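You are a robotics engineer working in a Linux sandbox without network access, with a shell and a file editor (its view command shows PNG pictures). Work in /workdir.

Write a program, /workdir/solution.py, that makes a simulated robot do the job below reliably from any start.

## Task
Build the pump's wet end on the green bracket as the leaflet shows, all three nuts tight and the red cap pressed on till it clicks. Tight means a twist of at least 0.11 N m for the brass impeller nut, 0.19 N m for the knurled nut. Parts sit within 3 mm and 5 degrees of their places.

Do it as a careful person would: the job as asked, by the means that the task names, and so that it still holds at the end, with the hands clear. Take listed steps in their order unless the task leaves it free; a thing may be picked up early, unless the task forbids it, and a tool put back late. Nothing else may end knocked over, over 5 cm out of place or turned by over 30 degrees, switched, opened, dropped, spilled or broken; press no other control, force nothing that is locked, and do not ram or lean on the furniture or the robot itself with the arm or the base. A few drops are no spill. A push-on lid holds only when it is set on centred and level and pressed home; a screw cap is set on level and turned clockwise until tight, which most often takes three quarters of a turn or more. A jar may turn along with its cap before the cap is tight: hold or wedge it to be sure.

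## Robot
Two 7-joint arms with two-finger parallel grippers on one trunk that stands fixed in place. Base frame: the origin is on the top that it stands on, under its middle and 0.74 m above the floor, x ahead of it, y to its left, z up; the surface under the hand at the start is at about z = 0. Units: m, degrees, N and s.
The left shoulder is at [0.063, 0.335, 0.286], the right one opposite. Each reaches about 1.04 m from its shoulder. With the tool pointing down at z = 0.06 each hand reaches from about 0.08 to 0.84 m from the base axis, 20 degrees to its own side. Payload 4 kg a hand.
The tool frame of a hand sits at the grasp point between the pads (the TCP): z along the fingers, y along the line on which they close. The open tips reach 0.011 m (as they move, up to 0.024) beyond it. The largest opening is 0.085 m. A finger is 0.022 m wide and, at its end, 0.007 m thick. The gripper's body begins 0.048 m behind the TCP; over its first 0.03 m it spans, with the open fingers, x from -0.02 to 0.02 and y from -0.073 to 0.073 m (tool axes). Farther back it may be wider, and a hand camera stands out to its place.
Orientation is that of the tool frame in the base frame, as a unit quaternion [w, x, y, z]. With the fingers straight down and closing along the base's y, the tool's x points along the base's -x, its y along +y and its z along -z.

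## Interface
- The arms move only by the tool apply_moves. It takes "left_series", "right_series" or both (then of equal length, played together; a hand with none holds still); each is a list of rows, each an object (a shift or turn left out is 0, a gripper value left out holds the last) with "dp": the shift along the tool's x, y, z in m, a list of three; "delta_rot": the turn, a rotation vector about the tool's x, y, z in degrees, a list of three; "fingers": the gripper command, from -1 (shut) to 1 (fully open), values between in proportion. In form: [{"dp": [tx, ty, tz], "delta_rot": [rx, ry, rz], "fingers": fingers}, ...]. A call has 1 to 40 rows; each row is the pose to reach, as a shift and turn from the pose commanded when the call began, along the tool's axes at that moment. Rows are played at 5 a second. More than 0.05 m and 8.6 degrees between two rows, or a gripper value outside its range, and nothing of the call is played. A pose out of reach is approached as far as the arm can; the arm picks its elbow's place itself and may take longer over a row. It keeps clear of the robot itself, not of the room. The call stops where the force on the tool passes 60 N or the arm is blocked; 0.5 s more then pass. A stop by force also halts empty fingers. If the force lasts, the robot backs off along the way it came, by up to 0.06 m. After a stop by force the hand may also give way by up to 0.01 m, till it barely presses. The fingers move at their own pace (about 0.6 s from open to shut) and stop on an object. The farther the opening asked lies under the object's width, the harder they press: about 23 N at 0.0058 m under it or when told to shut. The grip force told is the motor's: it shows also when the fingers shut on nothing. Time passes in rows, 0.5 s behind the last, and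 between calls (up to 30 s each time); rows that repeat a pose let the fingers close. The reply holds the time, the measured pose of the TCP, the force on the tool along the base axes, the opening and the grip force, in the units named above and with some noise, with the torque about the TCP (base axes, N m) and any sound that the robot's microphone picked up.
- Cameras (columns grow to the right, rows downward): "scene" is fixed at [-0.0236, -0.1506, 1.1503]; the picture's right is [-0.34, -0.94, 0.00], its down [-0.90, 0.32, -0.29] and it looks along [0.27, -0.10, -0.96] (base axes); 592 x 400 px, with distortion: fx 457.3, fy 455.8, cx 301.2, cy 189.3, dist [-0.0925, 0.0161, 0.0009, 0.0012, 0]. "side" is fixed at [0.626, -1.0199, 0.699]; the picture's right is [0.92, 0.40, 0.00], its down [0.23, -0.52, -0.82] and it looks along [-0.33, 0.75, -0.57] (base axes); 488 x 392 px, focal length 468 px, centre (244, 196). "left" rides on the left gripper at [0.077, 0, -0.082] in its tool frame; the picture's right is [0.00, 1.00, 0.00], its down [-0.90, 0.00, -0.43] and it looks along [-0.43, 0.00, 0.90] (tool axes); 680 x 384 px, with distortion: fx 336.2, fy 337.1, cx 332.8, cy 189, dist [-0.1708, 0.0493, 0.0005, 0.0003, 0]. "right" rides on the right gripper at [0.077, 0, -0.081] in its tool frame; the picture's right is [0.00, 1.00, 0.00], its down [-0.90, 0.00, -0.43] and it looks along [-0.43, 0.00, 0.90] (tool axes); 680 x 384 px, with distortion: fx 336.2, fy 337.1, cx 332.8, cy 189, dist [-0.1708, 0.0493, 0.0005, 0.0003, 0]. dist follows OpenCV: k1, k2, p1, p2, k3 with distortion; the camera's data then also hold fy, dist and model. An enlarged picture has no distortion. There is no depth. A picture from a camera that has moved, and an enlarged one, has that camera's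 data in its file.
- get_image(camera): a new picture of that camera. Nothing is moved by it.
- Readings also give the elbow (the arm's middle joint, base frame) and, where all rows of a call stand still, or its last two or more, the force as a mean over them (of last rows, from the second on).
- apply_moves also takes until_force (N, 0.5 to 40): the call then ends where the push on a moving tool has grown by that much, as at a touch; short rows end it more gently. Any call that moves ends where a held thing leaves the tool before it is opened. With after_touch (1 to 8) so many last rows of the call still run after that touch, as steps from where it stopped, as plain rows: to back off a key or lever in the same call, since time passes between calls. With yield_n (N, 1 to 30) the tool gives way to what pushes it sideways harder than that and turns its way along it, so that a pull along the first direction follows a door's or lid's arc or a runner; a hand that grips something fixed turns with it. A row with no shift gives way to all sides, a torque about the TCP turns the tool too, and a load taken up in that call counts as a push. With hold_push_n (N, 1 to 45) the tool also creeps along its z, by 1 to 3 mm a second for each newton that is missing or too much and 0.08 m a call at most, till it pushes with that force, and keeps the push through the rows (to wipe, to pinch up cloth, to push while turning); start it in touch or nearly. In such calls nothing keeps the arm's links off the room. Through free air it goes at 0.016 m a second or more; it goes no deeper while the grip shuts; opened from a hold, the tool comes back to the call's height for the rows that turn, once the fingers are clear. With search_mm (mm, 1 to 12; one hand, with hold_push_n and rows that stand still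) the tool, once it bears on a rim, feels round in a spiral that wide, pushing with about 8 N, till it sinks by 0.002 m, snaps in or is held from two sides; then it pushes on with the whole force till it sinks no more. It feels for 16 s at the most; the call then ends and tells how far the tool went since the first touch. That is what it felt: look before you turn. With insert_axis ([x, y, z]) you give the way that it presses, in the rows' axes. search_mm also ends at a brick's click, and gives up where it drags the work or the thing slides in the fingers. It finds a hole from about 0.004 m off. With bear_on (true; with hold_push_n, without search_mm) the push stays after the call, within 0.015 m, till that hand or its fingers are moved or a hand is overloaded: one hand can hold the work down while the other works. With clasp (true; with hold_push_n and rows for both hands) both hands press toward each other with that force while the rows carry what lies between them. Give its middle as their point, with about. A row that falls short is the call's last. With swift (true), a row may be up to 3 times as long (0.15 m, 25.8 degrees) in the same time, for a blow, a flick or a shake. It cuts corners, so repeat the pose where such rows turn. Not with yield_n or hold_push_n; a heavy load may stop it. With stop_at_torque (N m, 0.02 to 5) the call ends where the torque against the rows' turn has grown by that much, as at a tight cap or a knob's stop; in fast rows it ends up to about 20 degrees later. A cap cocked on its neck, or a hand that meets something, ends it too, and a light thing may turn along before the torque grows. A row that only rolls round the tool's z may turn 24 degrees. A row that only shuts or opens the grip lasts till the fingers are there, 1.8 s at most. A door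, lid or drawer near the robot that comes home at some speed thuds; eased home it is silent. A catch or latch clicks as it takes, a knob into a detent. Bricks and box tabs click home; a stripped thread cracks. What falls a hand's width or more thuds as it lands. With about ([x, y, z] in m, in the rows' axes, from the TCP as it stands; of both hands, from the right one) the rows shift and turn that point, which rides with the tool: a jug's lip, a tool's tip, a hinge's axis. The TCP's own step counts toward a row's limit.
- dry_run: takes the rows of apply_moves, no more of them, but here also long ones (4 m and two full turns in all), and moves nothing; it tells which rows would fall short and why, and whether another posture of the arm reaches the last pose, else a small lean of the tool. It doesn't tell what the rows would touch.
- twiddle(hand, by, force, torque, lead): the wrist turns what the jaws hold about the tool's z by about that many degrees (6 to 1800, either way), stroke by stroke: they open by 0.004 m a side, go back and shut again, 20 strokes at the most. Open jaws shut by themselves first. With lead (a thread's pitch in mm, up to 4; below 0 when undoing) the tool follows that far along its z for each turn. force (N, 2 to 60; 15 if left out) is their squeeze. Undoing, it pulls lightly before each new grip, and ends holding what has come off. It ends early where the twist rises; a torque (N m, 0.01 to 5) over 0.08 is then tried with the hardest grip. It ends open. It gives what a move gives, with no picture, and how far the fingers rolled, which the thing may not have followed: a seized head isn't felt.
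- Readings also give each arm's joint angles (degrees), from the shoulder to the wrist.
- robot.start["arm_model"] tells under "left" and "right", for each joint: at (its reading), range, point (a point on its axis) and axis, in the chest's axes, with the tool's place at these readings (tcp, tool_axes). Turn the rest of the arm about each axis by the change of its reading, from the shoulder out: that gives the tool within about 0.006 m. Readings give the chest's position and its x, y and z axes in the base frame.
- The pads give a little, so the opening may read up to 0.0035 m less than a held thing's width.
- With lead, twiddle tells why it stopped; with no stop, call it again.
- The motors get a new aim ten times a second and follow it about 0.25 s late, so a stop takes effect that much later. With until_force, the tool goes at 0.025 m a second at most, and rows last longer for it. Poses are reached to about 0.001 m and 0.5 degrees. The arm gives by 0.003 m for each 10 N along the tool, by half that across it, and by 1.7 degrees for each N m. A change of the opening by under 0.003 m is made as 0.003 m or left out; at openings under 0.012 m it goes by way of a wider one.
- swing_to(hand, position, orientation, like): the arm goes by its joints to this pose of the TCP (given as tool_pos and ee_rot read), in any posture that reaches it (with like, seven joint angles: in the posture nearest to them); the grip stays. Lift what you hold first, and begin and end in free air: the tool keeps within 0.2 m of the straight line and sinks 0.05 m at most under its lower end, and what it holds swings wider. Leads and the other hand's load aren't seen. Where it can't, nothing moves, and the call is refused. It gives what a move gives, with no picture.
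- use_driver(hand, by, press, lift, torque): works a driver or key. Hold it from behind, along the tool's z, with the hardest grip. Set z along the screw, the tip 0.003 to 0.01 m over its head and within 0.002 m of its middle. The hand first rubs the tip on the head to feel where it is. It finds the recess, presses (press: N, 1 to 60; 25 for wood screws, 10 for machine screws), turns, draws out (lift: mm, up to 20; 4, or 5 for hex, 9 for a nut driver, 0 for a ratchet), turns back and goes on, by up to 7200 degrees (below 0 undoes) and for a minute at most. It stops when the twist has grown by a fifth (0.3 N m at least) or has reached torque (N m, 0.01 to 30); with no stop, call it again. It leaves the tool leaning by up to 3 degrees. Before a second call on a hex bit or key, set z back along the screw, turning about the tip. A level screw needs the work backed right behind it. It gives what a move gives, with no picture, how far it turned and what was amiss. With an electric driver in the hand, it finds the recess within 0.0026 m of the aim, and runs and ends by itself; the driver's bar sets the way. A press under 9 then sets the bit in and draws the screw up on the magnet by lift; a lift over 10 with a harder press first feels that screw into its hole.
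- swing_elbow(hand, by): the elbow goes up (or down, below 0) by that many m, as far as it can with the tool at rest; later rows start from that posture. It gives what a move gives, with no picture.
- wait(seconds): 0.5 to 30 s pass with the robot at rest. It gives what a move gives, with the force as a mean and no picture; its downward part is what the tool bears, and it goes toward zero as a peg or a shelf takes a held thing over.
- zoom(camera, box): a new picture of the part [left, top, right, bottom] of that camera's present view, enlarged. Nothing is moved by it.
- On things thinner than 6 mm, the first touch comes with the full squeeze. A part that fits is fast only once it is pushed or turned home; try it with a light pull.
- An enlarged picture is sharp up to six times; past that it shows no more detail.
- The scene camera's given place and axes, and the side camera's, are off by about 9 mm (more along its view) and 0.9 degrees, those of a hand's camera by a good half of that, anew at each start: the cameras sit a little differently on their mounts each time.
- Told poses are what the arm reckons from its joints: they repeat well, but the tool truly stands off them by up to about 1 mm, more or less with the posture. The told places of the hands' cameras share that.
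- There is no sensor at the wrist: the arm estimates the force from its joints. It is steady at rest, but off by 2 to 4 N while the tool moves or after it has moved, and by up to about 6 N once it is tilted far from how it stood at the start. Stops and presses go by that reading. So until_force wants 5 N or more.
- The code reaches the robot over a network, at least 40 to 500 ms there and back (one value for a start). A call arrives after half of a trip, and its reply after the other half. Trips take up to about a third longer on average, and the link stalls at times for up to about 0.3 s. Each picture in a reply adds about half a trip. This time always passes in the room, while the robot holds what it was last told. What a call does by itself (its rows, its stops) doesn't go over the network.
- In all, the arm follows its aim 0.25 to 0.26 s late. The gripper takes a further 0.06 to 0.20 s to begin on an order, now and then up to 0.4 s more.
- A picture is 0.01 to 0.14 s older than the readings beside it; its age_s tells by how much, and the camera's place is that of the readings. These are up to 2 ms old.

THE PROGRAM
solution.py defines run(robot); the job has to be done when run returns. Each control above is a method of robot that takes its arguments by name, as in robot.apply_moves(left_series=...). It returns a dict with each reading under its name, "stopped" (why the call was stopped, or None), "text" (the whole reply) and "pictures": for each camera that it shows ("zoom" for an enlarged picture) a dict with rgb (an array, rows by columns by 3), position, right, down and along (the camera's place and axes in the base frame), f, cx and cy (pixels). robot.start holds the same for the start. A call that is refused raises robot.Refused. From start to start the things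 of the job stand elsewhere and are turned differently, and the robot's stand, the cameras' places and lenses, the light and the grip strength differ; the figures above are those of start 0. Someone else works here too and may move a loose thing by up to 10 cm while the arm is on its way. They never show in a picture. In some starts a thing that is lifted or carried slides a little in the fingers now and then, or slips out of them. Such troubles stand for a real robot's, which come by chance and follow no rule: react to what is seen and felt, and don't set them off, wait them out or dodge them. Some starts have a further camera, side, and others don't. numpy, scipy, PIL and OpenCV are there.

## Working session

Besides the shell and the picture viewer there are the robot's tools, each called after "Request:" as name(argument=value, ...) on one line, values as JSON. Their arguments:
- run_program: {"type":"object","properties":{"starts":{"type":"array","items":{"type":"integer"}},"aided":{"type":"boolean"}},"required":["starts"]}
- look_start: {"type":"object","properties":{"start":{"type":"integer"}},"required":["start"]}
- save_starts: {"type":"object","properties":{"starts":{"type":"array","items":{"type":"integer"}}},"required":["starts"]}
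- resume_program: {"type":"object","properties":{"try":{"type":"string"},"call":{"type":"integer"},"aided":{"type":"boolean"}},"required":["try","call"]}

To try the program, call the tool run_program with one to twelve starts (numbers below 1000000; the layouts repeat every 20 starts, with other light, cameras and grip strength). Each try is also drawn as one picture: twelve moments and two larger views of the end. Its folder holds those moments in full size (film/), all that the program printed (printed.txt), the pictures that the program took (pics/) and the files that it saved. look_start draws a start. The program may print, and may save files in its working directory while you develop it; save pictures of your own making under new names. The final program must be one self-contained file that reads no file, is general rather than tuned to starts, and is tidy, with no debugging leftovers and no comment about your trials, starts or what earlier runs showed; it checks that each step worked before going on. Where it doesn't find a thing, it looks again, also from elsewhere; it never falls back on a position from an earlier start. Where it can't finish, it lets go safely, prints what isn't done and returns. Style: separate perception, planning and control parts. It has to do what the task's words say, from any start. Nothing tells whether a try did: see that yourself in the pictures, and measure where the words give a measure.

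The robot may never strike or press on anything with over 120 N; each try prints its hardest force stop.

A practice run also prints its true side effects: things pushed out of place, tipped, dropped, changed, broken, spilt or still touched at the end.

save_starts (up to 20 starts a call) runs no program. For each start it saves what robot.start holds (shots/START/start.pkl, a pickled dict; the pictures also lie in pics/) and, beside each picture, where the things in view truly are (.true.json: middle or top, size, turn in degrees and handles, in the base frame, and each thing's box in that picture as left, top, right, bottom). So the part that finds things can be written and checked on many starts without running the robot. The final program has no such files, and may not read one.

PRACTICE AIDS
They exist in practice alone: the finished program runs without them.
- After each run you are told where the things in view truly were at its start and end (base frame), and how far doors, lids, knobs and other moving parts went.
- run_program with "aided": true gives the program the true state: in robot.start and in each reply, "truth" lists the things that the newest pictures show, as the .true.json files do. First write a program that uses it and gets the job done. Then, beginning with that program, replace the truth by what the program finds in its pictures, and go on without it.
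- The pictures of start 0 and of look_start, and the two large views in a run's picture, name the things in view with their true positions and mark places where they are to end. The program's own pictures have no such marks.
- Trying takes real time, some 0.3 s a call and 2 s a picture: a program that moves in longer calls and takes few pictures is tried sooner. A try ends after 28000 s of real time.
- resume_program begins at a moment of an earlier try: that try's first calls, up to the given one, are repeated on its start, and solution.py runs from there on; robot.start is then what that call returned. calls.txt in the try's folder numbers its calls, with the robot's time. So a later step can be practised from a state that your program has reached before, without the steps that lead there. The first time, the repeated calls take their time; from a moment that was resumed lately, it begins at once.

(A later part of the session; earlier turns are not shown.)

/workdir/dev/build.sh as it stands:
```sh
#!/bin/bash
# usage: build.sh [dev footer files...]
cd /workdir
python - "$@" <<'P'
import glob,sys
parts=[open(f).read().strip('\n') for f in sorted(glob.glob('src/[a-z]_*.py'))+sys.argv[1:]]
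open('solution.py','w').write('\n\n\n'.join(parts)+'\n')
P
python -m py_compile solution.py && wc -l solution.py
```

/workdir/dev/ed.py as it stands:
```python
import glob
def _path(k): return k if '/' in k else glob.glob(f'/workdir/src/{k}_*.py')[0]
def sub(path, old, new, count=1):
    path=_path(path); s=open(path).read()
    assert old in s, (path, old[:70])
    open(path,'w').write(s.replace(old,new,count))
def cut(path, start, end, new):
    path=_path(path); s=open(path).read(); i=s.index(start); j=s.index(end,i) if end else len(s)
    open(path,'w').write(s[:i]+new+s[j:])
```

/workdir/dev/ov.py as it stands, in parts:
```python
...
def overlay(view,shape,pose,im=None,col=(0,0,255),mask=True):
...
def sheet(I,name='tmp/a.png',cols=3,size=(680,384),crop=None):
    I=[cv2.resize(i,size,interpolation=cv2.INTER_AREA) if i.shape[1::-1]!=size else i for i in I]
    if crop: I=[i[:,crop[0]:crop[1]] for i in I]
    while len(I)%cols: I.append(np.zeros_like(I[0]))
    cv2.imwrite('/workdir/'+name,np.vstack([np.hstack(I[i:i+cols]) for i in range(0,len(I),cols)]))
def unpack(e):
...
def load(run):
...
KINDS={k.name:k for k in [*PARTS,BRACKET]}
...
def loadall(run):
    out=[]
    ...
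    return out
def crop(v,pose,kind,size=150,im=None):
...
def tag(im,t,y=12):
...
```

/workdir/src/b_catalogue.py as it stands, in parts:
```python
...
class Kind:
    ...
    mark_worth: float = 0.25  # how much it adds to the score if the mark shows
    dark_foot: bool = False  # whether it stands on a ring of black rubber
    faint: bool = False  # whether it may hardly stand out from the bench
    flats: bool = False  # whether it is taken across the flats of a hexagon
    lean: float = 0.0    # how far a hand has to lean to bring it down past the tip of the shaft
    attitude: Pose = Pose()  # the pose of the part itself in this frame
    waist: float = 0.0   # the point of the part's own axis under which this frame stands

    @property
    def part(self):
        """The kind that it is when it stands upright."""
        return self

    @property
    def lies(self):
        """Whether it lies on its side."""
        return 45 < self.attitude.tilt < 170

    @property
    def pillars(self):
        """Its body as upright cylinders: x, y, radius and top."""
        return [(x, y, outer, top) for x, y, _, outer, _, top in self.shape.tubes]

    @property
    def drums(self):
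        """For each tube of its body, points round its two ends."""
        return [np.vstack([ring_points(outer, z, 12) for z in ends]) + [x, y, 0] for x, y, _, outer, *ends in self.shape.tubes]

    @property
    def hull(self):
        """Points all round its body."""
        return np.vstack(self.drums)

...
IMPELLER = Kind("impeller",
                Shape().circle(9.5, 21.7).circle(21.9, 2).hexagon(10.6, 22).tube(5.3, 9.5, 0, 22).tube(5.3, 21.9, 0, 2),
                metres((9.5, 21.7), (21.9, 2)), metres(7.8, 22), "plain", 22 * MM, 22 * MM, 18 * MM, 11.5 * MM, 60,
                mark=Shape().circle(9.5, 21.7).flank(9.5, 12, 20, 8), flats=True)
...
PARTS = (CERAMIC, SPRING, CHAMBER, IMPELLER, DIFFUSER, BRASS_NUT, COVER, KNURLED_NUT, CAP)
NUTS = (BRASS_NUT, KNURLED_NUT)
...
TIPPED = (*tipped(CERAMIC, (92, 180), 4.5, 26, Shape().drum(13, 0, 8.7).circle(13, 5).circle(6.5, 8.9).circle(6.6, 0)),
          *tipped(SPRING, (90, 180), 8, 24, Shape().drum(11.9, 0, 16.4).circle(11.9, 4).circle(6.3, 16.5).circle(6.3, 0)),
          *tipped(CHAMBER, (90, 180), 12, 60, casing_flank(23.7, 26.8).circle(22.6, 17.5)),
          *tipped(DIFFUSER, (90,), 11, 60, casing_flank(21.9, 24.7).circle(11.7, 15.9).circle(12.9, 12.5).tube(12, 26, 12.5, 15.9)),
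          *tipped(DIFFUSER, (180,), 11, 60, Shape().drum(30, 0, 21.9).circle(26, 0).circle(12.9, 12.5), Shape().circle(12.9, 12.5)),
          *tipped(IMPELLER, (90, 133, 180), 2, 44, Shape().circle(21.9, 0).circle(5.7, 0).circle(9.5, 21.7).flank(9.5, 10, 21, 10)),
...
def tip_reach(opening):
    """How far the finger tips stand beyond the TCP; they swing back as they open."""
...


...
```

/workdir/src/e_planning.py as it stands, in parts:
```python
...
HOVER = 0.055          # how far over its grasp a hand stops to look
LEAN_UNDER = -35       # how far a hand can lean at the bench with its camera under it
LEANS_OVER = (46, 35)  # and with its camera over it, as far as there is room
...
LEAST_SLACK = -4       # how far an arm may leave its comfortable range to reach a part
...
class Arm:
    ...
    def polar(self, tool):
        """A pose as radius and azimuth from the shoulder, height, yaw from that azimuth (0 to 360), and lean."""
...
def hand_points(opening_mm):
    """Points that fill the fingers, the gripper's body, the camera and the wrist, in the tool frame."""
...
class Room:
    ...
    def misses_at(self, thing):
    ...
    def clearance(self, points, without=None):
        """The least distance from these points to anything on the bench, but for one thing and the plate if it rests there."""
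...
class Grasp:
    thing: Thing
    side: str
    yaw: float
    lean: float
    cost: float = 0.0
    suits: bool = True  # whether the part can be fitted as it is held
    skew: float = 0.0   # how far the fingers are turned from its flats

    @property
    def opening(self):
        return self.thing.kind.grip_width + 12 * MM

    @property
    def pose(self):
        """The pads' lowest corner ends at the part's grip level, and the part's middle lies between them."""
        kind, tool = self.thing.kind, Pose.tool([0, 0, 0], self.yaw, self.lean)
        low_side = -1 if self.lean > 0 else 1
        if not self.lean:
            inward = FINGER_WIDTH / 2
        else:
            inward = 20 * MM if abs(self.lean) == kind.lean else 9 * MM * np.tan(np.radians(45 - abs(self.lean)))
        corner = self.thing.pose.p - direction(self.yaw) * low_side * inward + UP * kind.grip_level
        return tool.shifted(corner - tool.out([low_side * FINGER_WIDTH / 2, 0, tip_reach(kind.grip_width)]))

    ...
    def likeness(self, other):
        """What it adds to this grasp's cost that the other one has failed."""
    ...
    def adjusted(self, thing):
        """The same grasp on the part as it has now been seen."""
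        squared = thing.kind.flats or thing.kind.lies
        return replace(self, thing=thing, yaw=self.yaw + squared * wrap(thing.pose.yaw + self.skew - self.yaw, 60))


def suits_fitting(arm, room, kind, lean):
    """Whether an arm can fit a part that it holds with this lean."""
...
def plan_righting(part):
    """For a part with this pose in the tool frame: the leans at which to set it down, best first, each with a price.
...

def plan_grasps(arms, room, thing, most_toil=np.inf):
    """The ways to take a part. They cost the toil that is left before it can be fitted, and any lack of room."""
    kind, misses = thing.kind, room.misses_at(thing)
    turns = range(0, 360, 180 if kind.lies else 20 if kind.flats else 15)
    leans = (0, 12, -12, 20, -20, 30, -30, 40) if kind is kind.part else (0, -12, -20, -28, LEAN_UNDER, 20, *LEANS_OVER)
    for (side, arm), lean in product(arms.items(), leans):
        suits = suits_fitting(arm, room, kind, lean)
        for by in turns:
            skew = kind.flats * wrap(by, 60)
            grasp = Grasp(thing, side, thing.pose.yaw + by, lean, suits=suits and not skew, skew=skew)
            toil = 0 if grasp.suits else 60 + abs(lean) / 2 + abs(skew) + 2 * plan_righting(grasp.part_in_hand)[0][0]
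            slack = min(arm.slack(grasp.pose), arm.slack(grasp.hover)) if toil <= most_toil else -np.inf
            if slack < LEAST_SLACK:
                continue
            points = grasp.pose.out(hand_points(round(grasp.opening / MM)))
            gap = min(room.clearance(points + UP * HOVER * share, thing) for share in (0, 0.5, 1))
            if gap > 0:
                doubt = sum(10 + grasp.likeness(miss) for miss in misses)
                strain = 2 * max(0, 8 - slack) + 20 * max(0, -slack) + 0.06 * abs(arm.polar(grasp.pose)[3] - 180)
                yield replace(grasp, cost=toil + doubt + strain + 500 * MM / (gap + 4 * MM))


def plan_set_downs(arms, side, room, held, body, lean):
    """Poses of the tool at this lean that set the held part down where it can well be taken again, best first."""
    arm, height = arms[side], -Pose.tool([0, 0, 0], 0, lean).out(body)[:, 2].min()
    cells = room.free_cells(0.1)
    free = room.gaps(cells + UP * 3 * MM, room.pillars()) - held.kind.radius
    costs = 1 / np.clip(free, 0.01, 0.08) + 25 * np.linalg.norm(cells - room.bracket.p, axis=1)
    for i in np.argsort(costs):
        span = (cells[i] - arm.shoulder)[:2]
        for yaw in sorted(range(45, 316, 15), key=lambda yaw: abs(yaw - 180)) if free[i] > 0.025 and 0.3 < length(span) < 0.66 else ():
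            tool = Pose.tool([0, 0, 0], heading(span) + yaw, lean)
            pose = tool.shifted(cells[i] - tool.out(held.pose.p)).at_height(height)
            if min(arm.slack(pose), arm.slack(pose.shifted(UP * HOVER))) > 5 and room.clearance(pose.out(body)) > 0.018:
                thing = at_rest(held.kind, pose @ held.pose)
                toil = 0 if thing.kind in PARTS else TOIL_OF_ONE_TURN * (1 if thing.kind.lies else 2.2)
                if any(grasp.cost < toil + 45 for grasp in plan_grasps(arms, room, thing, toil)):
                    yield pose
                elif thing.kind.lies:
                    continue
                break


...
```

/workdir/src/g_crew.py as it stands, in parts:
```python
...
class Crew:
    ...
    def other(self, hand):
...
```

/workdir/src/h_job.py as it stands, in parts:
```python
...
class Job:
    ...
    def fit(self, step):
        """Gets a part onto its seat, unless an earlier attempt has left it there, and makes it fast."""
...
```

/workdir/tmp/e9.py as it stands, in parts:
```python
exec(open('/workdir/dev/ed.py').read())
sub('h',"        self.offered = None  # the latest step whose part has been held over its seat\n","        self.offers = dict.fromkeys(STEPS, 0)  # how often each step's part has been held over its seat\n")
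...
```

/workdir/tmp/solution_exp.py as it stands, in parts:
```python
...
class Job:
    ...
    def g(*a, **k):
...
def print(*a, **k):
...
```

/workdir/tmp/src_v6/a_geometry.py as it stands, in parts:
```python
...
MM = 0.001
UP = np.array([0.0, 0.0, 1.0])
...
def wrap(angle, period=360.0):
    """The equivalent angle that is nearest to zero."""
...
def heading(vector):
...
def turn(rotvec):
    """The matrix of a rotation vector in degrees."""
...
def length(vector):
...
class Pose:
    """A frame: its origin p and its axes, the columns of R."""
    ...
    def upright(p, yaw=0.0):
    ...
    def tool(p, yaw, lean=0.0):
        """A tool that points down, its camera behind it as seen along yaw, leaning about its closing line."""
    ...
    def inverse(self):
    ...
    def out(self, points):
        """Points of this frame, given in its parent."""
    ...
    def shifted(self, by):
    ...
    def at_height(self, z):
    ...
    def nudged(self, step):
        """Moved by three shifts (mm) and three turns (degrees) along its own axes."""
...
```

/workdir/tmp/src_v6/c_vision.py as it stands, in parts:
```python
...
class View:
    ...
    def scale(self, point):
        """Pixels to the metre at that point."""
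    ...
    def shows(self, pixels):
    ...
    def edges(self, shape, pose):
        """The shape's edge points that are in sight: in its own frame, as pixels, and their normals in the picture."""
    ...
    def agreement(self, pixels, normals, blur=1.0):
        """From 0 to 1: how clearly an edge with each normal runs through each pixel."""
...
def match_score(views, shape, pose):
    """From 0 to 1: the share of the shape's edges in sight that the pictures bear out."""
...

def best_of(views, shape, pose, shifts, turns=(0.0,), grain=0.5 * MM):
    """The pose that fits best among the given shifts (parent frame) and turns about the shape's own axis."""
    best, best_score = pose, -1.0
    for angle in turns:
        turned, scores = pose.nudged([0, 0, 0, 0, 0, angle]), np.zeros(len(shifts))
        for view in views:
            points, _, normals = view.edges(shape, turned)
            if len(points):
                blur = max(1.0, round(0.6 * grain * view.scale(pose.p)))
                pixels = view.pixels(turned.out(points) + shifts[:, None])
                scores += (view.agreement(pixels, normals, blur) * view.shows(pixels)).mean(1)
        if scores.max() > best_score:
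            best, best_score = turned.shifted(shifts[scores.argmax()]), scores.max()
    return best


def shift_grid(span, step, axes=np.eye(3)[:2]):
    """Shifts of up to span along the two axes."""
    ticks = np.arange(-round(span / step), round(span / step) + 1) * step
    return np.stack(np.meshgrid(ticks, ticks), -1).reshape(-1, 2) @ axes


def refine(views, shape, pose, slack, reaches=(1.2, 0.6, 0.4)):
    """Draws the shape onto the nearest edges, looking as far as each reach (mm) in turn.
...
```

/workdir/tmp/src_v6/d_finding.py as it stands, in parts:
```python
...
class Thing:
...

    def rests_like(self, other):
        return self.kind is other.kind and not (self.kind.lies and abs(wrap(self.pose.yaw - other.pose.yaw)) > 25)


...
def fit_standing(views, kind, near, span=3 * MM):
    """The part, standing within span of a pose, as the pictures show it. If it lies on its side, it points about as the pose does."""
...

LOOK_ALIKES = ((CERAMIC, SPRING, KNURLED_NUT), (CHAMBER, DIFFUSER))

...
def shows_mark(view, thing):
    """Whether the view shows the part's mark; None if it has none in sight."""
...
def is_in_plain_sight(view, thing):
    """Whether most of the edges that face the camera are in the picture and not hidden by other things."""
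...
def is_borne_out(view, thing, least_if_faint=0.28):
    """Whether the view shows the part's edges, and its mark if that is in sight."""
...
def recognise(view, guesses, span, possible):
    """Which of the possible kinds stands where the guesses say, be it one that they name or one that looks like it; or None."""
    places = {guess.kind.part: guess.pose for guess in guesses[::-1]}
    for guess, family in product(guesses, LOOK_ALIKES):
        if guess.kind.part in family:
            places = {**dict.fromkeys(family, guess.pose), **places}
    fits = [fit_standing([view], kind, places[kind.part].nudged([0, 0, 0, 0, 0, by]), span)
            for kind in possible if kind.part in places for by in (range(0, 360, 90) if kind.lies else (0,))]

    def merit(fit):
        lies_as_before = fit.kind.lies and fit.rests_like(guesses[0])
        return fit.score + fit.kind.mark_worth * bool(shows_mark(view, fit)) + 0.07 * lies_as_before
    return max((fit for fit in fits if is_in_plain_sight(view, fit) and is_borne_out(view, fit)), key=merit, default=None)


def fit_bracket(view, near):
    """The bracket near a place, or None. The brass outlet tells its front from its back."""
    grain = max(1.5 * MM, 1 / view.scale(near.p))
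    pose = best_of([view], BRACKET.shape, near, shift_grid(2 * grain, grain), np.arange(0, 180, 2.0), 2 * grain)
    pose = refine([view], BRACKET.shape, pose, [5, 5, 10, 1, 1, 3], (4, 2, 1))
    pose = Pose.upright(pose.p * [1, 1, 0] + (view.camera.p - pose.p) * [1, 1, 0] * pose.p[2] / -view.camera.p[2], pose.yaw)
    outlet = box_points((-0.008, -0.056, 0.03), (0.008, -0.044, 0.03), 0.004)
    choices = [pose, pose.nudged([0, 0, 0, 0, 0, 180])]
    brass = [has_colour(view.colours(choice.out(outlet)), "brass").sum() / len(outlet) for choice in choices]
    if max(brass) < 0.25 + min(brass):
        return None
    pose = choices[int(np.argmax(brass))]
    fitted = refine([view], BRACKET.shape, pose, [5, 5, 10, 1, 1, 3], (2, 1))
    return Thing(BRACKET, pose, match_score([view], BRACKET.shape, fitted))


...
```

View /workdir/tmp/a.png

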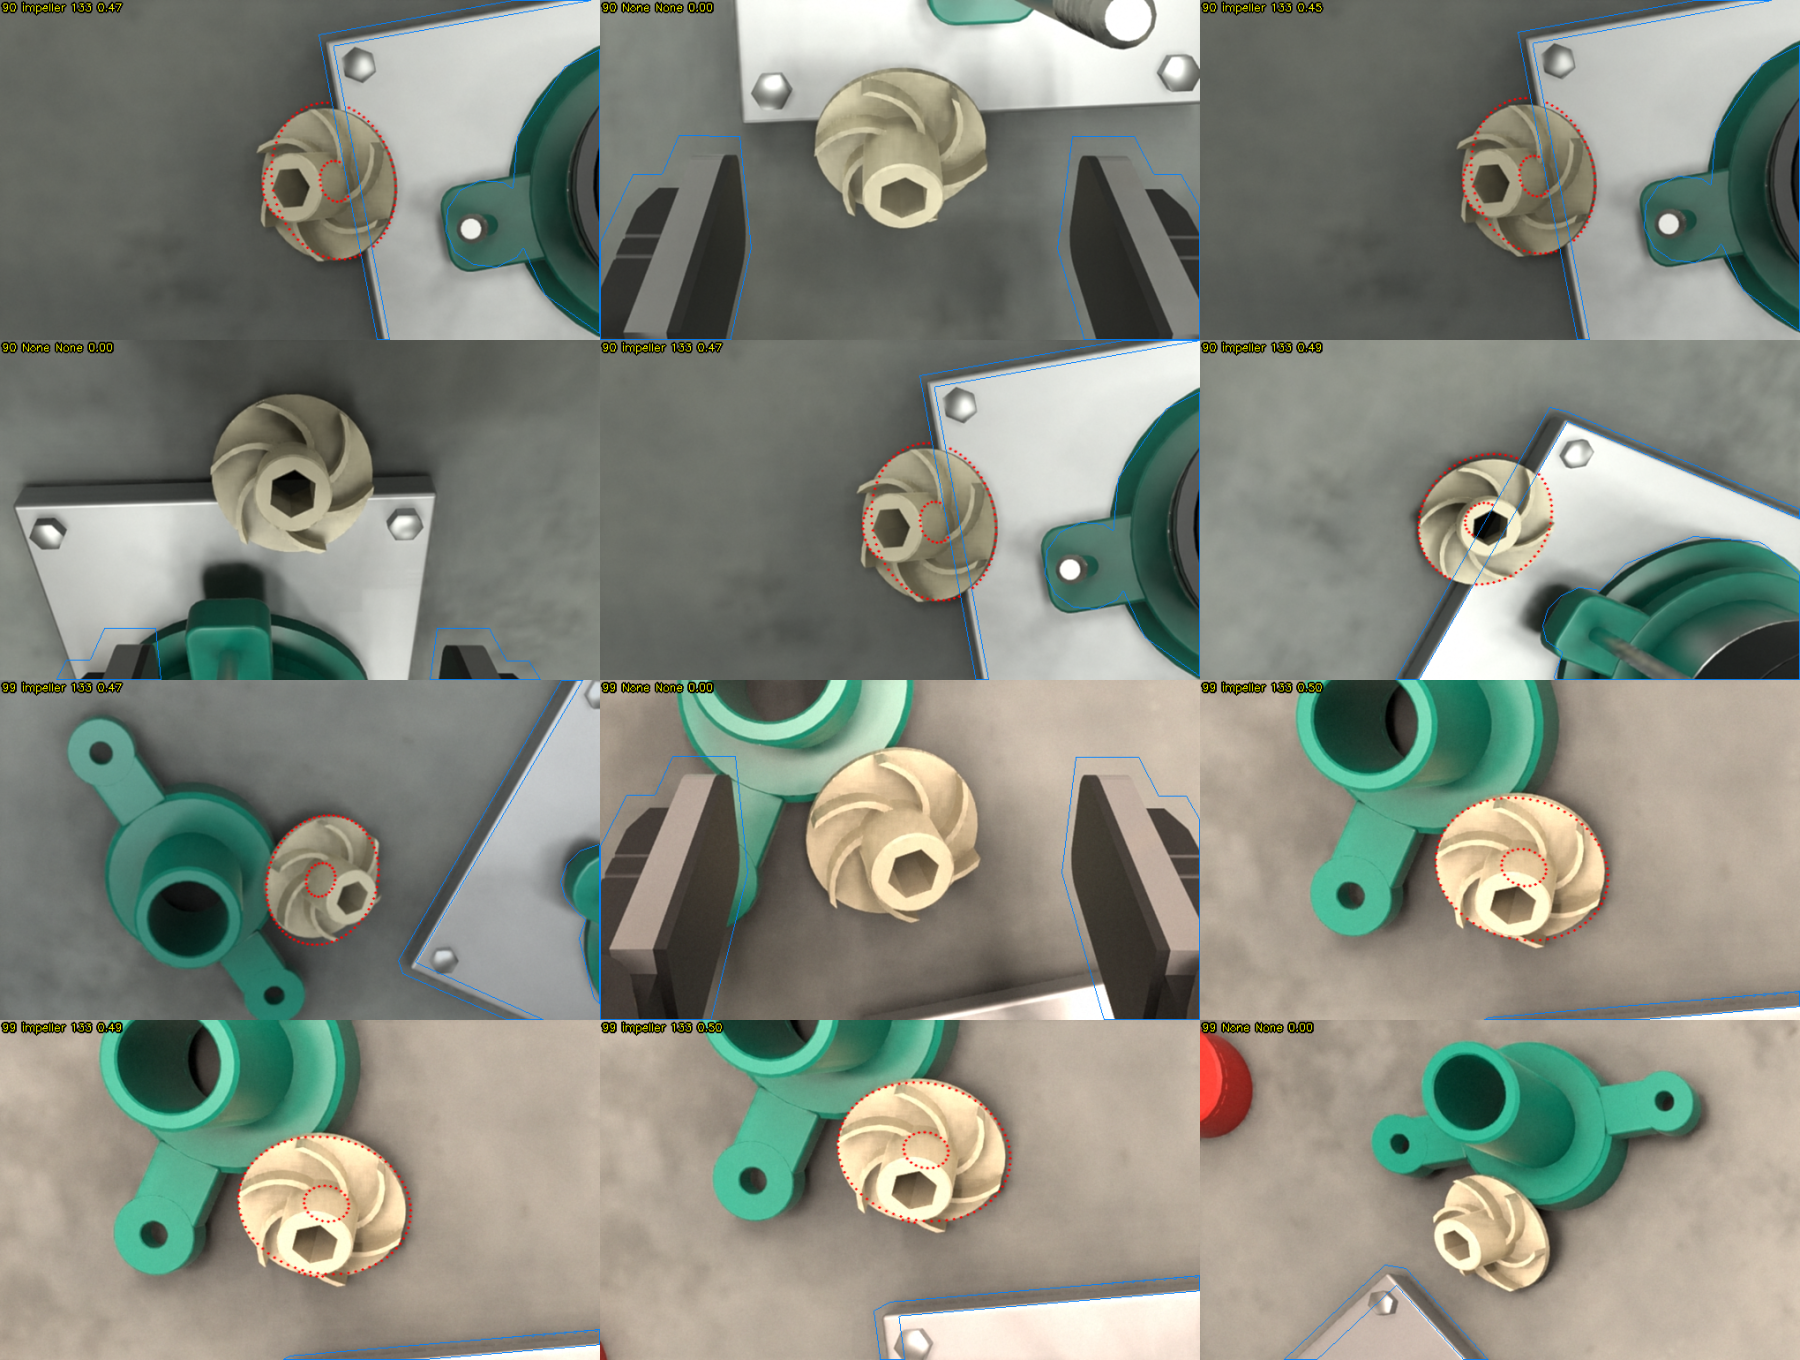

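```bash
cd /workdir; for s in 90 99; do grep -a -E 'Trouble|recognise|take|===|held' runs/039_start$s/trace.txt | awk '/Trouble/{f=1} f' | cut -c1-200 | grep -a -v -- '-> None' | head -44 ; echo; done
```

```text
Trouble with the ceramic seal ring: it left the fingers.
  recognise [('ceram', 0.76), ('sprin', 0.74)] [512.0, -40.0] -> ceramic seal ring180 [512.4, -39.8, 0.7] yaw=0.0 tilt=0.0 s=0.75  | true-est [-0.4, -0.2, -0.2] tilt 180
  recognise [('ceram', 0.49)] [794.0, 134.0] -> knurled nut [801.4, 136.0, 0.0] yaw=12.5 tilt=0.0 s=0.32  | true-est [-198.4, -167.0, 0.5] tilt 0
  recognise [('ceram', 0.47)] [716.0, 148.0] -> knurled nut [725.3, 146.5, -0.0] yaw=7.3 tilt=0.0 s=0.29  | true-est [-203.3, 7.5, 0.5] tilt 0
  recognise [('ceram', 0.75)] [512.0, -40.0] -> ceramic seal ring180 [511.9, -40.2, 0.0] yaw=0.0 tilt=0.0 s=0.65  | true-est [0.1, 0.2, 0.5] tilt 180
  take right lean=-35 yaw=150 cost=295 suits=False
  recognise [('ceram', 1.0)] [501.0, -252.0] -> ceramic seal ring92 [499.1, -254.2, 1.0] yaw=98.5 tilt=0.0 s=0.80  | true-est [-0.1, -0.8, -1.2] tilt 93
  take right lean=46 yaw=99 cost=152 suits=False
  recognise [('ceram', 1.0)] [502.0, -256.0] -> ceramic seal ring [500.9, -255.7, -0.2] yaw=-170.4 tilt=0.0 s=0.92  | true-est [0.1, -0.3, 0.7] tilt 0
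  take right lean=0 yaw=160 cost=9 suits=True
  held ceramic seal ring [-0.6, 0.4, 24.9] yaw=-30.0 tilt=0.8 s=0.67 was [-0.3, 0.0, 24.9] -30.0  | true-est [-0.0, 0.1, 1.2] tilt 0
=== step 1 spring seal call 154 real 143
  recognise [('sprin', 0.79)] [60.0, 67.0] -> spring seal [60.3, 70.0, -0.8] yaw=0.0 tilt=0.0 s=0.77  | true-est [-0.3, 0.0, 0.5] tilt 0
  take right lean=-12 yaw=-120 cost=112 suits=False
  recognise [('sprin', 1.0)] [502.0, -256.0] -> spring seal [502.5, -256.1, -0.9] yaw=-50.5 tilt=0.0 s=0.74  | true-est [0.5, 0.1, 0.6] tilt 0
  take right lean=0 yaw=174 cost=9 suits=True
Trouble with the spring seal: it left the fingers.
  recognise [('knurl', 0.7), ('knurl', 0.69)] [480.0, -37.0] -> spring seal [480.3, -36.0, 9.9] yaw=0.0 tilt=0.0 s=0.85  | true-est [-0.3, -1.0, -0.1] tilt 0
  recognise [('sprin', 0.85)] [480.0, -36.0] -> spring seal [480.3, -36.5, 9.5] yaw=0.0 tilt=0.0 s=0.79  | true-est [-0.3, -0.5, 0.3] tilt 0
  take right lean=0 yaw=-120 cost=57 suits=True
  held spring seal [-0.3, 0.5, 25.6] yaw=-120.1 tilt=0.8 s=0.75 was [0.5, 0.0, 25.4] -120.1  | true-est [0.6, 0.2, 1.3] tilt 0
=== step 2 seal chamber call 218 real 203
  recognise [('seal ', 0.83)] [406.0, -166.0] -> seal chamber [404.7, -166.3, -1.1] yaw=0.0 tilt=0.0 s=0.81  | true-est [-0.7, 0.3, 1.6] tilt 0
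  take right lean=20 yaw=-105 cost=10 suits=True
  held seal chamber [5.3, 0.6, 32.1] yaw=-105.9 tilt=20.6 s=0.82 was [6.0, 0.0, 32.5] -105.9  | true-est [-0.5, 0.1, 0.4] tilt 0
=== step 3 impeller call 245 real 228
  recognise [('impel', 0.84)] [169.0, 6.0] -> impeller [169.1, 8.1, -0.6] yaw=43.7 tilt=0.0 s=0.84  | true-est [-0.1, -0.1, 0.6] tilt 0
  take right lean=0 yaw=164 cost=16 suits=True
Trouble with the impeller: it left the fingers.
  recognise [('impel', 0.81), ('impel', 0.81)] [463.0, -16.0] -> impeller [463.0, -16.0, 9.2] yaw=49.5 tilt=0.0 s=0.78  | true-est [0.0, 0.0, 0.8] tilt 0
  recognise [('impel', 0.87)] [260.0, -96.0] -> impeller [259.4, -95.4, -0.5] yaw=48.2 tilt=0.0 s=0.81  | true-est [-0.4, -0.6, 0.5] tilt 0
  take right lean=0 yaw=-132 cost=16 suits=True
  held impeller [0.1, 0.6, 35.5] yaw=-179.9 tilt=0.9 s=0.60 was [0.3, 0.0, 35.6] 179.8  | true-est [0.1, -0.8, 0.4] tilt 1
=== step 4 diffuser ring call 289 real 276
  recognise [('diffu', 0.8)] [674.0, -21.0] -> diffuser ring [673.4, -24.4, -1.2] yaw=0.0 tilt=0.0 s=0.75  | true-est [-0.4, -0.6, 1.7] tilt 0
  take right lean=0 yaw=-180 cost=12 suits=True
  held diffuser ring [0.3, 0.5, 32.3] yaw=180.0 tilt=0.0 s=0.73 was [0.2, 0.0, 32.6] -180.0  | true-est [0.3, 0.2, 0.9] tilt 0
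=== step 5 impeller call 315 real 299
  recognise [('impel', 0.82)] [300.0, 112.0] -> impeller [301.6, 112.5, -0.5] yaw=52.1 tilt=0.0 s=0.77  | true-est [-0.6, -0.5, 0.5] tilt 0
  take right lean=0 yaw=-68 cost=24 suits=True
  held impeller [0.0, 0.5, 35.6] yaw=-120.6 tilt=1.1 s=0.64 was [0.3, 0.0, 35.8] -121.8  | true-est [0.7, -0.5, 0.8] tilt 1
=== step 6 diffuser ring call 334 real 320
  recognise [('diffu', 0.75)] [445.0, -74.0] -> diffuser ring [444.0, -74.4, -0.8] yaw=0.0 tilt=0.0 s=0.71  | true-est [-0.0, -0.6, 1.3] tilt 0
  take right lean=0 yaw=90 cost=29 suits=True

Trouble with the ceramic seal ring: it left the fingers.
  recognise [('ceram', 0.81), ('ceram', 0.78)] [521.0, -34.0] -> ceramic seal ring [521.5, -33.2, 0.8] yaw=0.0 tilt=0.0 s=0.72  | true-est [0.5, -0.8, -0.3] tilt 180
  recognise [('ceram', 0.36), ('ceram', 0.36)] [620.0, 49.0] -> knurled nut [616.8, 52.8, 0.0] yaw=2.5 tilt=0.0 s=0.28  | true-est [10.2, -166.8, 0.5] tilt 0
  recognise [('ceram', 0.72)] [521.0, -33.0] -> ceramic seal ring180 [522.3, -32.1, 0.3] yaw=0.0 tilt=0.0 s=0.74  | true-est [-0.3, -1.9, 0.2] tilt 180
Trouble with the ceramic seal ring: it is no longer as it was.
  recognise [('ceram', 0.74)] [522.0, -32.0] -> ceramic seal ring180 [521.8, -32.9, 1.6] yaw=0.0 tilt=0.0 s=0.84  | true-est [0.2, -1.1, -1.1] tilt 180
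  take left lean=46 yaw=30 cost=318 suits=False
  recognise [('ceram', 1.0)] [230.0, -156.0] -> ceramic seal ring92 [227.8, -158.7, 0.2] yaw=139.7 tilt=0.0 s=0.77  | true-est [0.2, -1.3, -0.4] tilt 90
  take right lean=-35 yaw=-40 cost=159 suits=False
  recognise [('ceram', 1.0)] [515.0, -229.0] -> ceramic seal ring [515.0, -228.4, 0.2] yaw=-62.5 tilt=0.0 s=0.92  | true-est [0.0, -0.6, 0.3] tilt 0
  take right lean=0 yaw=178 cost=11 suits=True
  held ceramic seal ring [-0.8, -0.0, 25.5] yaw=-119.9 tilt=0.7 s=0.74 was [-0.6, 0.0, 24.9] -119.9  | true-est [0.2, -0.3, 0.8] tilt 0
=== step 1 spring seal call 161 real 167
  recognise [('sprin', 0.74)] [392.0, 132.0] -> spring seal [394.5, 131.0, -1.1] yaw=0.0 tilt=0.0 s=0.90  | true-est [0.5, 0.0, 0.8] tilt 0
  take right lean=0 yaw=-120 cost=23 suits=True
Trouble with the spring seal: it left the fingers.
  recognise [('knurl', 0.75), ('sprin', 0.75)] [486.0, 131.0] -> spring seal180 [485.8, 132.0, 0.1] yaw=0.0 tilt=0.0 s=0.63  | true-est [1.2, -1.0, -0.3] tilt 180
  recognise [('sprin', 0.35)] [525.0, 109.0] -> knurled nut [529.7, 106.3, 0.0] yaw=0.0 tilt=0.0 s=0.28  | true-est [97.3, -220.3, 0.5] tilt 0
  recognise [('sprin', 0.32), ('sprin', 0.32)] [621.0, 50.0] -> knurled nut [617.1, 54.2, -0.0] yaw=2.4 tilt=0.0 s=0.29  | true-est [9.9, -168.2, 0.5] tilt 0
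  recognise [('sprin', 0.63)] [486.0, 132.0] -> spring seal [485.3, 132.3, 0.2] yaw=0.0 tilt=0.0 s=0.66  | true-est [1.7, -1.3, -0.4] tilt 180
Trouble with the spring seal: it is no longer as it was.
  recognise [('sprin', 0.66)] [485.0, 132.0] -> spring seal180 [487.0, 132.2, -0.4] yaw=0.0 tilt=0.0 s=0.55  | true-est [-0.0, -1.2, 0.2] tilt 180
Trouble with the spring seal: it is no longer as it was.
  recognise [('sprin', 0.55)] [487.0, 132.0] -> spring seal180 [487.4, 132.8, -0.4] yaw=0.0 tilt=0.0 s=0.63  | true-est [-0.4, -1.8, 0.1] tilt 180
  take left lean=-35 yaw=120 cost=361 suits=False
  recognise [('sprin', 0.83), ('sprin', 0.58)] [488.0, 132.0] -> spring seal180 [487.4, 133.0, -0.4] yaw=0.0 tilt=0.0 s=0.63  | true-est [-0.4, -2.0, 0.2] tilt 180
  recognise [('sprin', 1.0)] [226.0, -157.0] -> spring seal90 [232.9, -153.7, -1.0] yaw=170.0 tilt=0.0 s=0.75  | true-est [-1.9, -0.3, 1.1] tilt 90
  take left lean=-35 yaw=-10 cost=150 suits=False
  recognise [('sprin', 1.0)] [233.0, -158.0] -> spring seal [237.6, -149.7, -0.7] yaw=-130.6 tilt=0.0 s=0.68  | true-est [-0.6, -1.3, 0.5] tilt 0
  take left lean=0 yaw=169 cost=15 suits=True
  held spring seal [-2.1, -0.2, 26.0] yaw=-60.1 tilt=0.7 s=0.63 was [-0.2, 0.0, 26.2] -60.1  | true-est [0.9, -1.9, 1.7] tilt 0
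=== step 2 seal chamber call 261 real 270
  recognise [('seal ', 0.84)] [345.0, -108.0] -> seal chamber [346.7, -107.2, -0.6] yaw=0.0 tilt=0.0 s=0.60  | true-est [-0.7, -1.8, 1.1] tilt 0
  take left lean=-20 yaw=120 cost=15 suits=True
  held seal chamber [-6.7, 0.0, 32.6] yaw=121.6 tilt=19.9 s=0.73 was [-4.9, 0.0, 32.4] 121.6  | true-est [-0.7, -2.5, 0.7] tilt 0
=== step 3 impeller call 295 real 298
  recognise [('impel', 0.83)] [223.0, 38.0] -> impeller [225.4, 39.5, -0.5] yaw=52.2 tilt=0.0 s=0.77  | true-est [-1.4, -1.5, 0.5] tilt 0
  take left lean=0 yaw=112 cost=11 suits=True
Trouble with the impeller: it left the fingers.
  recognise [('impel', 0.92), ('impel', 0.92)] [546.0, 59.0] -> impeller133 [534.9, 60.3, -0.0] yaw=169.3 tilt=0.0 s=0.47  | true-est [-4.9, 0.7, 0.1] tilt 25
  recognise [('impel', 0.85)] [246.0, -38.0] -> impeller [247.7, -37.1, -0.6] yaw=15.4 tilt=0.0 s=0.79  | true-est [-0.7, -1.9, 0.6] tilt 0
  take left lean=0 yaw=135 cost=14 suits=True
  held impeller [-0.7, -0.3, 35.7] yaw=120.2 tilt=1.5 s=0.58 was [0.0, 0.0, 35.5] 120.6  | true-est [0.1, -1.8, 1.0] tilt 0
  #350 t=564.8 apply l n=3 {'hold_push_n': 9, 'search_mm': 2, 'insert_axis': [1.224646799147353e-16, 0.0, 0.9999999999999999]} p=[399.1, 20.7, 94.3] yaw=150.6 F=[-1.5, -1.5, 0.3] w=17.7 q=[41, 35, -3,
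```

```bash
cd /workdir; cat > tmp/e.py <<'E'
exec(open('/workdir/dev/ed.py').read())
cut('c','def best_of(views','def shift_grid','''def best_among(views, shape, poses, shifts, grain):
    """The pose that fits best among the given ones, each tried with all the shifts (parent frame)."""
    best, best_score = None, -1.0
    for pose in poses:
        scores = np.zeros(len(shifts))
        for view in views:
            points, _, normals = view.edges(shape, pose)
            if len(points):
                blur = max(1.0, round(0.6 * grain * view.scale(pose.p)))
                pixels = view.pixels(pose.out(points) + shifts[:, None])
                scores += (view.agreement(pixels, normals, blur) * view.shows(pixels)).mean(1)
        if scores.max() > best_score:
            best, best_score = pose.shifted(shifts[scores.argmax()]), scores.max()
    return best


def best_of(views, shape, pose, shifts, turns=(0.0,), grain=0.5 * MM):
    """The pose that fits best among the given shifts and turns about the shape's own axis."""
    return best_among(views, shape, [pose.nudged([0, 0, 0, 0, 0, angle]) for angle in turns], shifts, grain)


''')
sub('d','''LOOK_ALIKES = (''','''def fit_propped(view, kind, near, span):
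    """The part within span of a pose on the ground, leaning any way on something that it has fallen against."""
    grain, rim = max(1.5 * MM, span / 8), min(kind.radius, 30 * MM)
    hinges = [hinge for hinge in shift_grid(40, 8) if 7 < length(hinge) < 42]
    poses = [Pose(near.p + UP * rim * np.sin(np.radians(length(hinge))) - R[:, 2] * [1, 1, 0] * kind.height / 2, R)
             for hinge in hinges for R in [turn(hinge)]]
    pose = best_among([view], kind.shape, poses, shift_grid(span, grain), 1.5 * grain)
    pose = refine([view], kind.shape, pose, [3, 3, 3, 8, 8, 0], (3, 2, 1.2))
    if kind.period:
        pose = best_of([view], kind.shape, pose, shift_grid(MM, MM), np.arange(0, kind.period, 4.0), MM)
    pose = refine([view], kind.shape, pose, [2, 2, 3, 4, 4, 4 if kind.period else 0])
    return Thing(kind, pose, match_score([view], kind.shape, pose))


LOOK_ALIKES = (''')
E
python tmp/e.py; cat > tmp/p6.py <<'E'
exec(open('/workdir/dev/ov.py').read())
import time,os
if not os.path.exists('tmp/prop.pkl'):
    S=[]
    for s,at in ((90,(.3,.039,.018)),(99,(.53,.061,.019))):
        L=pickle.load(open(f'runs/039_start{s}/log.pkl','rb'))
        R=[e for e in L if e['tag']=='rec' and np.hypot(*(e['guesses'][0][1][0][:2]-at[:2]))<.02 and e['guesses'][0][0]=='impeller']
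        for e in R[:6]+R[6::len(R)//12]: e['at']=np.array(at); e['start']=s; S.append(e)
        del L
    pickle.dump(S,open('tmp/prop.pkl','wb'))
S=pickle.load(open('tmp/prop.pkl','rb')); I=[]
for e in S:
    v=unpack(e); near=Pose(*e['guesses'][0][1]); t=time.time(); f=fit_propped(v,IMPELLER,Pose.upright(near.p),12*MM)
    print(e['start'],'near',((near.p-e['at'])*1e3).round(),'dist',round(length(v.camera.p-near.p)*1e3),'old',e.get('lie'),round(e.get('score',0),2),'->',round(f.score,2),'tilt',round(f.pose.tilt),'dir',round(heading(f.pose.R[:,2])),'err',((f.pose.out([0,0,.011])-e['at'])*1e3).round(1),round(time.time()-t,2))
    I.append(tag(crop(v,f.pose,IMPELLER,190,overlay(v,IMPELLER.shape,f.pose)),f'{f.score:.2f} {f.pose.tilt:.0f}'))
sheet(I,cols=10,size=(190,190))
E
python tmp/p6.py
```

```text
90 near [  1.   3. -18.] dist 406 old 133 0.47 -> 0.85 tilt 21 dir 179 err [0.8 0.5 3.8] 0.4
90 near [  6.   1. -18.] dist 199 old None 0 -> 0.82 tilt 22 dir 180 err [0.8 0.4 1.6] 0.4
90 near [  1.   1. -18.] dist 406 old 133 0.45 -> 0.84 tilt 21 dir 179 err [1.  0.6 4. ] 0.37
90 near [  6.   1. -18.] dist 179 old None 0 -> 0.71 tilt 21 dir 179 err [-0.1  1.1 -0.7] 0.42
90 near [  1.   2. -18.] dist 406 old 133 0.47 -> 0.85 tilt 21 dir 180 err [0.9 0.7 3.8] 0.38
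90 near [ -4.  -0. -18.] dist 422 old 133 0.49 -> 0.75 tilt 20 dir -180 err [ 1.2  0.  -1.7] 0.3
90 near [ -1.  -2. -18.] dist 493 old None 0 -> 0.76 tilt 21 dir 180 err [1.2 1.  0.4] 0.28
90 near [  0.  -6. -18.] dist 403 old 133 0.49 -> 0.78 tilt 21 dir -180 err [-0.3  1.3 -1.6] 0.39
90 near [ -4.   4. -18.] dist 364 old 0 0.36 -> 0.83 tilt 21 dir -180 err [ 0.1  0.1 -1.4] 0.41
90 near [ -0.   3. -18.] dist 370 old 0 0.3 -> 0.81 tilt 21 dir 180 err [-0.6  1.1 -1.5] 0.38
90 near [19. -3. -8.] dist 433 old None 0 -> 0.5 tilt 38 dir -8 err [11.2 -0.5  6.9] 0.36
90 near [  3.   6. -18.] dist 347 old None 0 -> 0.81 tilt 21 dir 180 err [-0.1  0.8 -1.4] 0.39
90 near [  1. -10. -18.] dist 356 old None 0 -> 0.82 tilt 21 dir -180 err [ 0.2  0.1 -1.5] 0.42
90 near [ -5.   8. -18.] dist 561 old None 0 -> 0.18 tilt 34 dir 139 err [-5.5  7.   3.3] 0.14
90 near [ -4.   4. -18.] dist 535 old None 0 -> 0.85 tilt 21 dir 180 err [-0.8  1.6 -1.2] 0.37
90 near [19. -4. -8.] dist 433 old None 0 -> 0.5 tilt 38 dir -7 err [10.9 -0.4  6.5] 0.43
90 near [ 2. -1. -8.] dist 195 old None 0 -> 0.77 tilt 21 dir 179 err [ 0.9 -0.  -0.9] 0.43
90 near [  6.  14. -18.] dist 461 old None 0 -> 0.82 tilt 21 dir -180 err [ 0.3  0.9 -1.4] 0.4
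99 near [ 16.  -2. -19.] dist 397 old 133 0.47 -> 0.46 tilt 35 dir -178 err [ 1.6 -1.5  2.1] 0.47
99 near [  5.  -1. -19.] dist 203 old None 0 -> 0.84 tilt 25 dir -159 err [-0.5  0.6 -1.1] 0.46
99 near [ 10.  -0. -19.] dist 423 old 133 0.5 -> 0.84 tilt 24 dir -159 err [-0.6  1.1 -1.7] 0.44
99 near [ 10.   0. -19.] dist 423 old 133 0.49 -> 0.84 tilt 24 dir -159 err [-0.6  1.1 -1.4] 0.49
99 near [ -5.   1. -19.] dist 424 old 133 0.5 -> 0.84 tilt 24 dir -159 err [-0.6  1.1 -1.5] 0.46
99 near [ 19.  -2. -19.] dist 461 old None 0 -> 0.27 tilt 27 dir -66 err [ 5.9 -3.4  1.1] 0.42
99 near [ -7.   2. -19.] dist 470 old 0 0.39 -> 0.84 tilt 25 dir -159 err [-1.   0.4 -0.3] 0.45
99 near [  4.  11. -19.] dist 379 old 133 0.56 -> 0.82 tilt 24 dir -159 err [-0.2  0.4 -0.9] 0.42
99 near [  1.   6. -19.] dist 369 old 0 0.45 -> 0.88 tilt 24 dir -159 err [-0.4  0.8 -1.4] 0.42
99 near [ 12.   1. -19.] dist 338 old None 0 -> 0.85 tilt 25 dir -158 err [-0.2  1.5  0.8] 0.44
99 near [  0.   6. -19.] dist 369 old 180 0.61 -> 0.89 tilt 24 dir -159 err [-0.1  0.9 -1.2] 0.42
99 near [  1.   7. -19.] dist 424 old 0 0.45 -> 0.89 tilt 24 dir -159 err [-0.1  2.7 -1.4] 0.42
99 near [  4.  12. -19.] dist 379 old 133 0.56 -> 0.83 tilt 24 dir -159 err [-0.3  0.4 -0.8] 0.44
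99 near [  4.   5. -19.] dist 463 old 0 0.43 -> 0.86 tilt 24 dir -159 err [-0.7  1.6 -0.5] 0.43
99 near [ 15.  -0. -19.] dist 498 old None 0 -> 0.35 tilt 27 dir 168 err [2.9 0.  2.2] 0.41
99 near [ -4.   7. -19.] dist 545 old 133 0.56 -> 0.82 tilt 24 dir -159 err [-0.9  0.6 -1. ] 0.43
99 near [ -0.  10. -19.] dist 669 old None 0 -> 0.76 tilt 25 dir -160 err [-1.5  0.7 -0.2] 0.44
99 near [ 15.  -0. -19.] dist 459 old 133 0.45 -> 0.81 tilt 26 dir -162 err [ 1.5 -1.   6.2] 0.46
99 near [  0.   4. -19.] dist 523 old 133 0.58 -> 0.86 tilt 24 dir -159 err [-1.   2.9 -1.2] 0.42
```

```bash
cd /workdir; cat > tmp/e.py <<'E'
exec(open('/workdir/dev/ed.py').read())
sub('d','''    def rests_like(self, other):
        return self.kind is other.kind and not (self.kind.lies and abs(wrap(self.pose.yaw - other.pose.yaw)) > 25)
''','''    @property
    def is_propped(self):
        """Whether it leans on something."""
        return self.pose.tilt > 7

    @property
    def footing(self):
        """The pose that it would have if it did not lean."""
        if not self.is_propped:
            return self.pose
        ground = max(0.0, self.pose.out(self.kind.hull)[:, 2].min())
        return Pose.upright(self.pose.out(UP * self.kind.height / 2), self.pose.yaw).at_height(ground)

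    def rests_like(self, other):
        turned = self.kind.lies and abs(wrap(self.pose.yaw - other.pose.yaw)) > 25
        return self.kind is other.kind and not turned and (self.pose.inverse() @ other.pose).tilt < 7
''')
sub('d','''    places = {guess.kind.part: guess.pose for guess in guesses[::-1]}''','''    places = {guess.kind.part: guess.footing for guess in guesses[::-1]}''')
sub('d','''dict.fromkeys(family, guess.pose)''','''dict.fromkeys(family, guess.footing)''')
cut('d','''    fits = [fit_standing([view], kind, places[kind.part]''','''def fit_bracket(view''','''    kinds = [kind for kind in possible if kind.part in places]
    fits = [fit_standing([view], kind, places[kind.part].nudged([0, 0, 0, 0, 0, by]), span)
            for kind in kinds for by in (range(0, 360, 90) if kind.lies else (0,))]
    if all(fit.score < 0.7 for fit in fits):
        may_lean = {kind.part for kind in kinds if kind.lies} - set(NUTS)
        leaning = [fit_propped(view, kind, places[kind.part], span) for kind in kinds if kind.part in may_lean and not kind.lies]
        fits += [fit for fit in leaning if fit.is_propped and fit.score > 0.55]

    def merit(fit):
        lies_as_before = fit.kind.lies and fit.rests_like(guesses[0])
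        return fit.score + fit.kind.mark_worth * bool(shows_mark(view, fit)) + 0.07 * lies_as_before - 0.15 * fit.is_propped
    return max((fit for fit in fits if is_in_plain_sight(view, fit) and is_borne_out(view, fit)), key=merit, default=None)


''')
sub('e','''    skew: float = 0.0   # how far the fingers are turned from its flats
''','''    skew: float = 0.0   # how far the fingers are turned from its flats, or from its axis if it is propped
''')
sub('e','''        low_side = -1 if self.lean > 0 else 1
''','''        if self.thing.is_propped:
            return tool.shifted(self.thing.pose.out(UP * kind.grip_level) - tool.out(UP * tip_reach(kind.grip_width)))
        low_side = -1 if self.lean > 0 else 1
''')
sub('e','''        squared = thing.kind.flats or thing.kind.lies
''','''        squared = (thing.kind.flats or thing.kind.lies) and not thing.is_propped
''')
cut('e','def plan_grasps(','def plan_set_downs','''def grasp_angles(thing):
    """The yaws and leans at which a part may be taken, each with its skew. A propped part is taken about along its axis."""
    kind = thing.kind
    if thing.is_propped:
        angles = [(heading(thing.pose.R[:, 2] * sign) + by, thing.pose.tilt * sign + more, 1 + abs(by) + 2 * abs(more))
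                  for sign, by, more in product((1, -1), (0, -20, 20), (0, -8, 8))]
        return [(yaw, lean, skew) for yaw, lean, skew in angles if LEAN_UNDER <= lean <= max(LEANS_OVER)]
    turns = range(0, 360, 180 if kind.lies else 20 if kind.flats else 15)
    leans = (0, 12, -12, 20, -20, 30, -30, 40) if kind is kind.part else (0, -12, -20, -28, LEAN_UNDER, 20, *LEANS_OVER)
    return [(thing.pose.yaw + by, lean, kind.flats * wrap(by, 60)) for lean, by in product(leans, turns)]


def plan_grasps(arms, room, thing, most_toil=np.inf):
    """The ways to take a part. They cost the toil that is left before it can be fitted, and any lack of room."""
    misses = room.misses_at(thing)
    for (side, arm), (yaw, lean, skew) in product(arms.items(), grasp_angles(thing)):
        grasp = Grasp(thing, side, yaw, lean, suits=not skew and suits_fitting(arm, room, thing.kind, lean), skew=skew)
        toil = 0 if grasp.suits else 60 + abs(lean) / 2 + abs(skew) + 2 * plan_righting(grasp.part_in_hand)[0][0]
        slack = min(arm.slack(grasp.pose), arm.slack(grasp.hover)) if toil <= most_toil else -np.inf
        if slack < LEAST_SLACK:
            continue
        points = grasp.pose.out(hand_points(round(grasp.opening / MM)))
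        gap = min(room.clearance(points + UP * HOVER * share, thing) for share in (0, 0.5, 1))
        if gap > 0:
            doubt = sum(10 + grasp.likeness(miss) for miss in misses)
            strain = 2 * max(0, 8 - slack) + 20 * max(0, -slack) + 0.06 * abs(arm.polar(grasp.pose)[3] - 180)
            yield replace(grasp, cost=toil + doubt + strain + 500 * MM / (gap + 4 * MM))


''')
E
python tmp/e.py; dev/build.sh; cat tmp/t7.py; ls runs | cut -d_ -f1 | sort -u | tail -20 | tr '\n' ' '
```

```text
2392 solution.py
exec(open('/workdir/dev/ov.py').read()); import collections
C=collections.Counter(); I=[]
def test(s,v,k,p,down):
    fam=next((f for f in LOOK_ALIKES if k in f),())
    r=recognise(v,[Thing(k,p)],4*MM,[x for x in PARTS+TIPPED if x.part is k and (down or not x.lies) or x in fam])
    ang=round(np.degrees(np.arctan2(length((v.camera.p-p.p)[:2]),v.camera.p[2])))
    key=(k.name,down,r and r.kind.part is k and round(r.kind.attitude.tilt)); C[key]+=1
    if key[2]!=180*down or key[2] is False:
        I.append(tag(tag(crop(v,p,k,160,overlay(v,r.kind.shape if r else None,r.pose if r else None)),f"{s} {k.name[:6]} {down} -> {r and r.kind.name[:4]} {r and round(r.kind.attitude.tilt)}"),f"{r and round(r.score,2)} a{ang} d{v.camera.p[2]:.2f}",26))
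n=0
for e in loadall(26)+loadall(21):
    if e['tag']!='rec' or 'kind' not in e or e.get('lie',0)==90: continue
    k=KINDS[e['kind']]; p=Pose(*e['pose'])
    if k not in (CHAMBER,DIFFUSER,SPRING,CERAMIC): continue
    down=0
    if e['start']==53 and k is SPRING: n+=1; down=int(n>6)
    if e['start']==52 and k is CHAMBER: down=int(p.p[1]<.15)
    if e['start']==51 and k is SPRING and C[k.name,0,0]>25: continue
    test(e['start'],unpack(e),k,p,down)
for e in loadall(26):
    if e['tag']=='rec' and e['start']==52 and length(e['guesses'][0][1][0][:2]-[.077,-.261])<.003: test(52,unpack(e),DIFFUSER,Pose([.073,-.25,0]),1)
for e in loadall(24)+loadall(25):
    if e['tag']=='tip' and e['truth'] and e['truth']['tilt']>170 and e['kind']!='knurled nut': test(0,unpack(e),KINDS[e['kind']],Pose(np.array(e['truth']['centre'])*[1,1,0]),1)
print(sorted(C.items(),key=str)); sheet(I[:50],cols=10,size=(160,160))
020 021 022 023 024 025 026 027 028 029 030 031 032 033 034 035 036 037 038 039 
```

```bash
cd /workdir; cat > tmp/p7.py <<'E'
exec(open('/workdir/dev/ov.py').read()); import collections,sys,time
C=collections.Counter(); I=[]; rng=np.random.default_rng(0); T=0;N=0
E=[e for e in loadall(int(sys.argv[1])) if e['tag']=='rec']
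for e in [E[i] for i in rng.permutation(len(E))[:int(sys.argv[2])]]:
    v=unpack(e); G=[Thing(KINDS[n],Pose(*p),s) for n,p,s in e['guesses']]
    up={g.kind for g in G[:1]}|({KINDS[e['kind']]} if 'kind' in e else set())
    t=time.time(); r=recognise(v,G,12*MM,[k for k in PARTS+TIPPED if k in PARTS or k.part in up]); T+=time.time()-t;N+=1
    was=(e.get('kind'),e.get('lie')); now=(r.kind.name,round(r.kind.attitude.tilt)) if r else (None,None)
    C['same' if was==now and not (r and r.is_propped) else 'propped' if r and r.is_propped else 'other']+=1
    if r and (r.is_propped or was!=now and r.is_sure):
        I.append(tag(tag(crop(v,r.pose,r.kind,160,overlay(v,r.kind.shape,r.pose)),f"{e['start']} {str(was[0])[:6]}{was[1]} {e.get('score',0):.2f}"),f"{now[0][:6]}{now[1]} t{r.pose.tilt:.0f} {r.score:.2f}",26))
print(C,T/N); sheet(I[:40] or [np.zeros((160,160,3),np.uint8)],name=sys.argv[3],cols=10,size=(160,160))
E
(python tmp/p7.py 36 260 tmp/a.png &  python tmp/p7.py 37 260 tmp/b.png; wait); python -c "
import cv2,numpy as np
cv2.imwrite('tmp/a.png',np.vstack([cv2.imread('tmp/a.png'),cv2.imread('tmp/b.png')]))"
```

```text
Counter({'same': 149, 'other': 2, 'propped': 1}) 0.8381237842534718
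Counter({'same': 249, 'other': 11}) 0.7828111400971046
```

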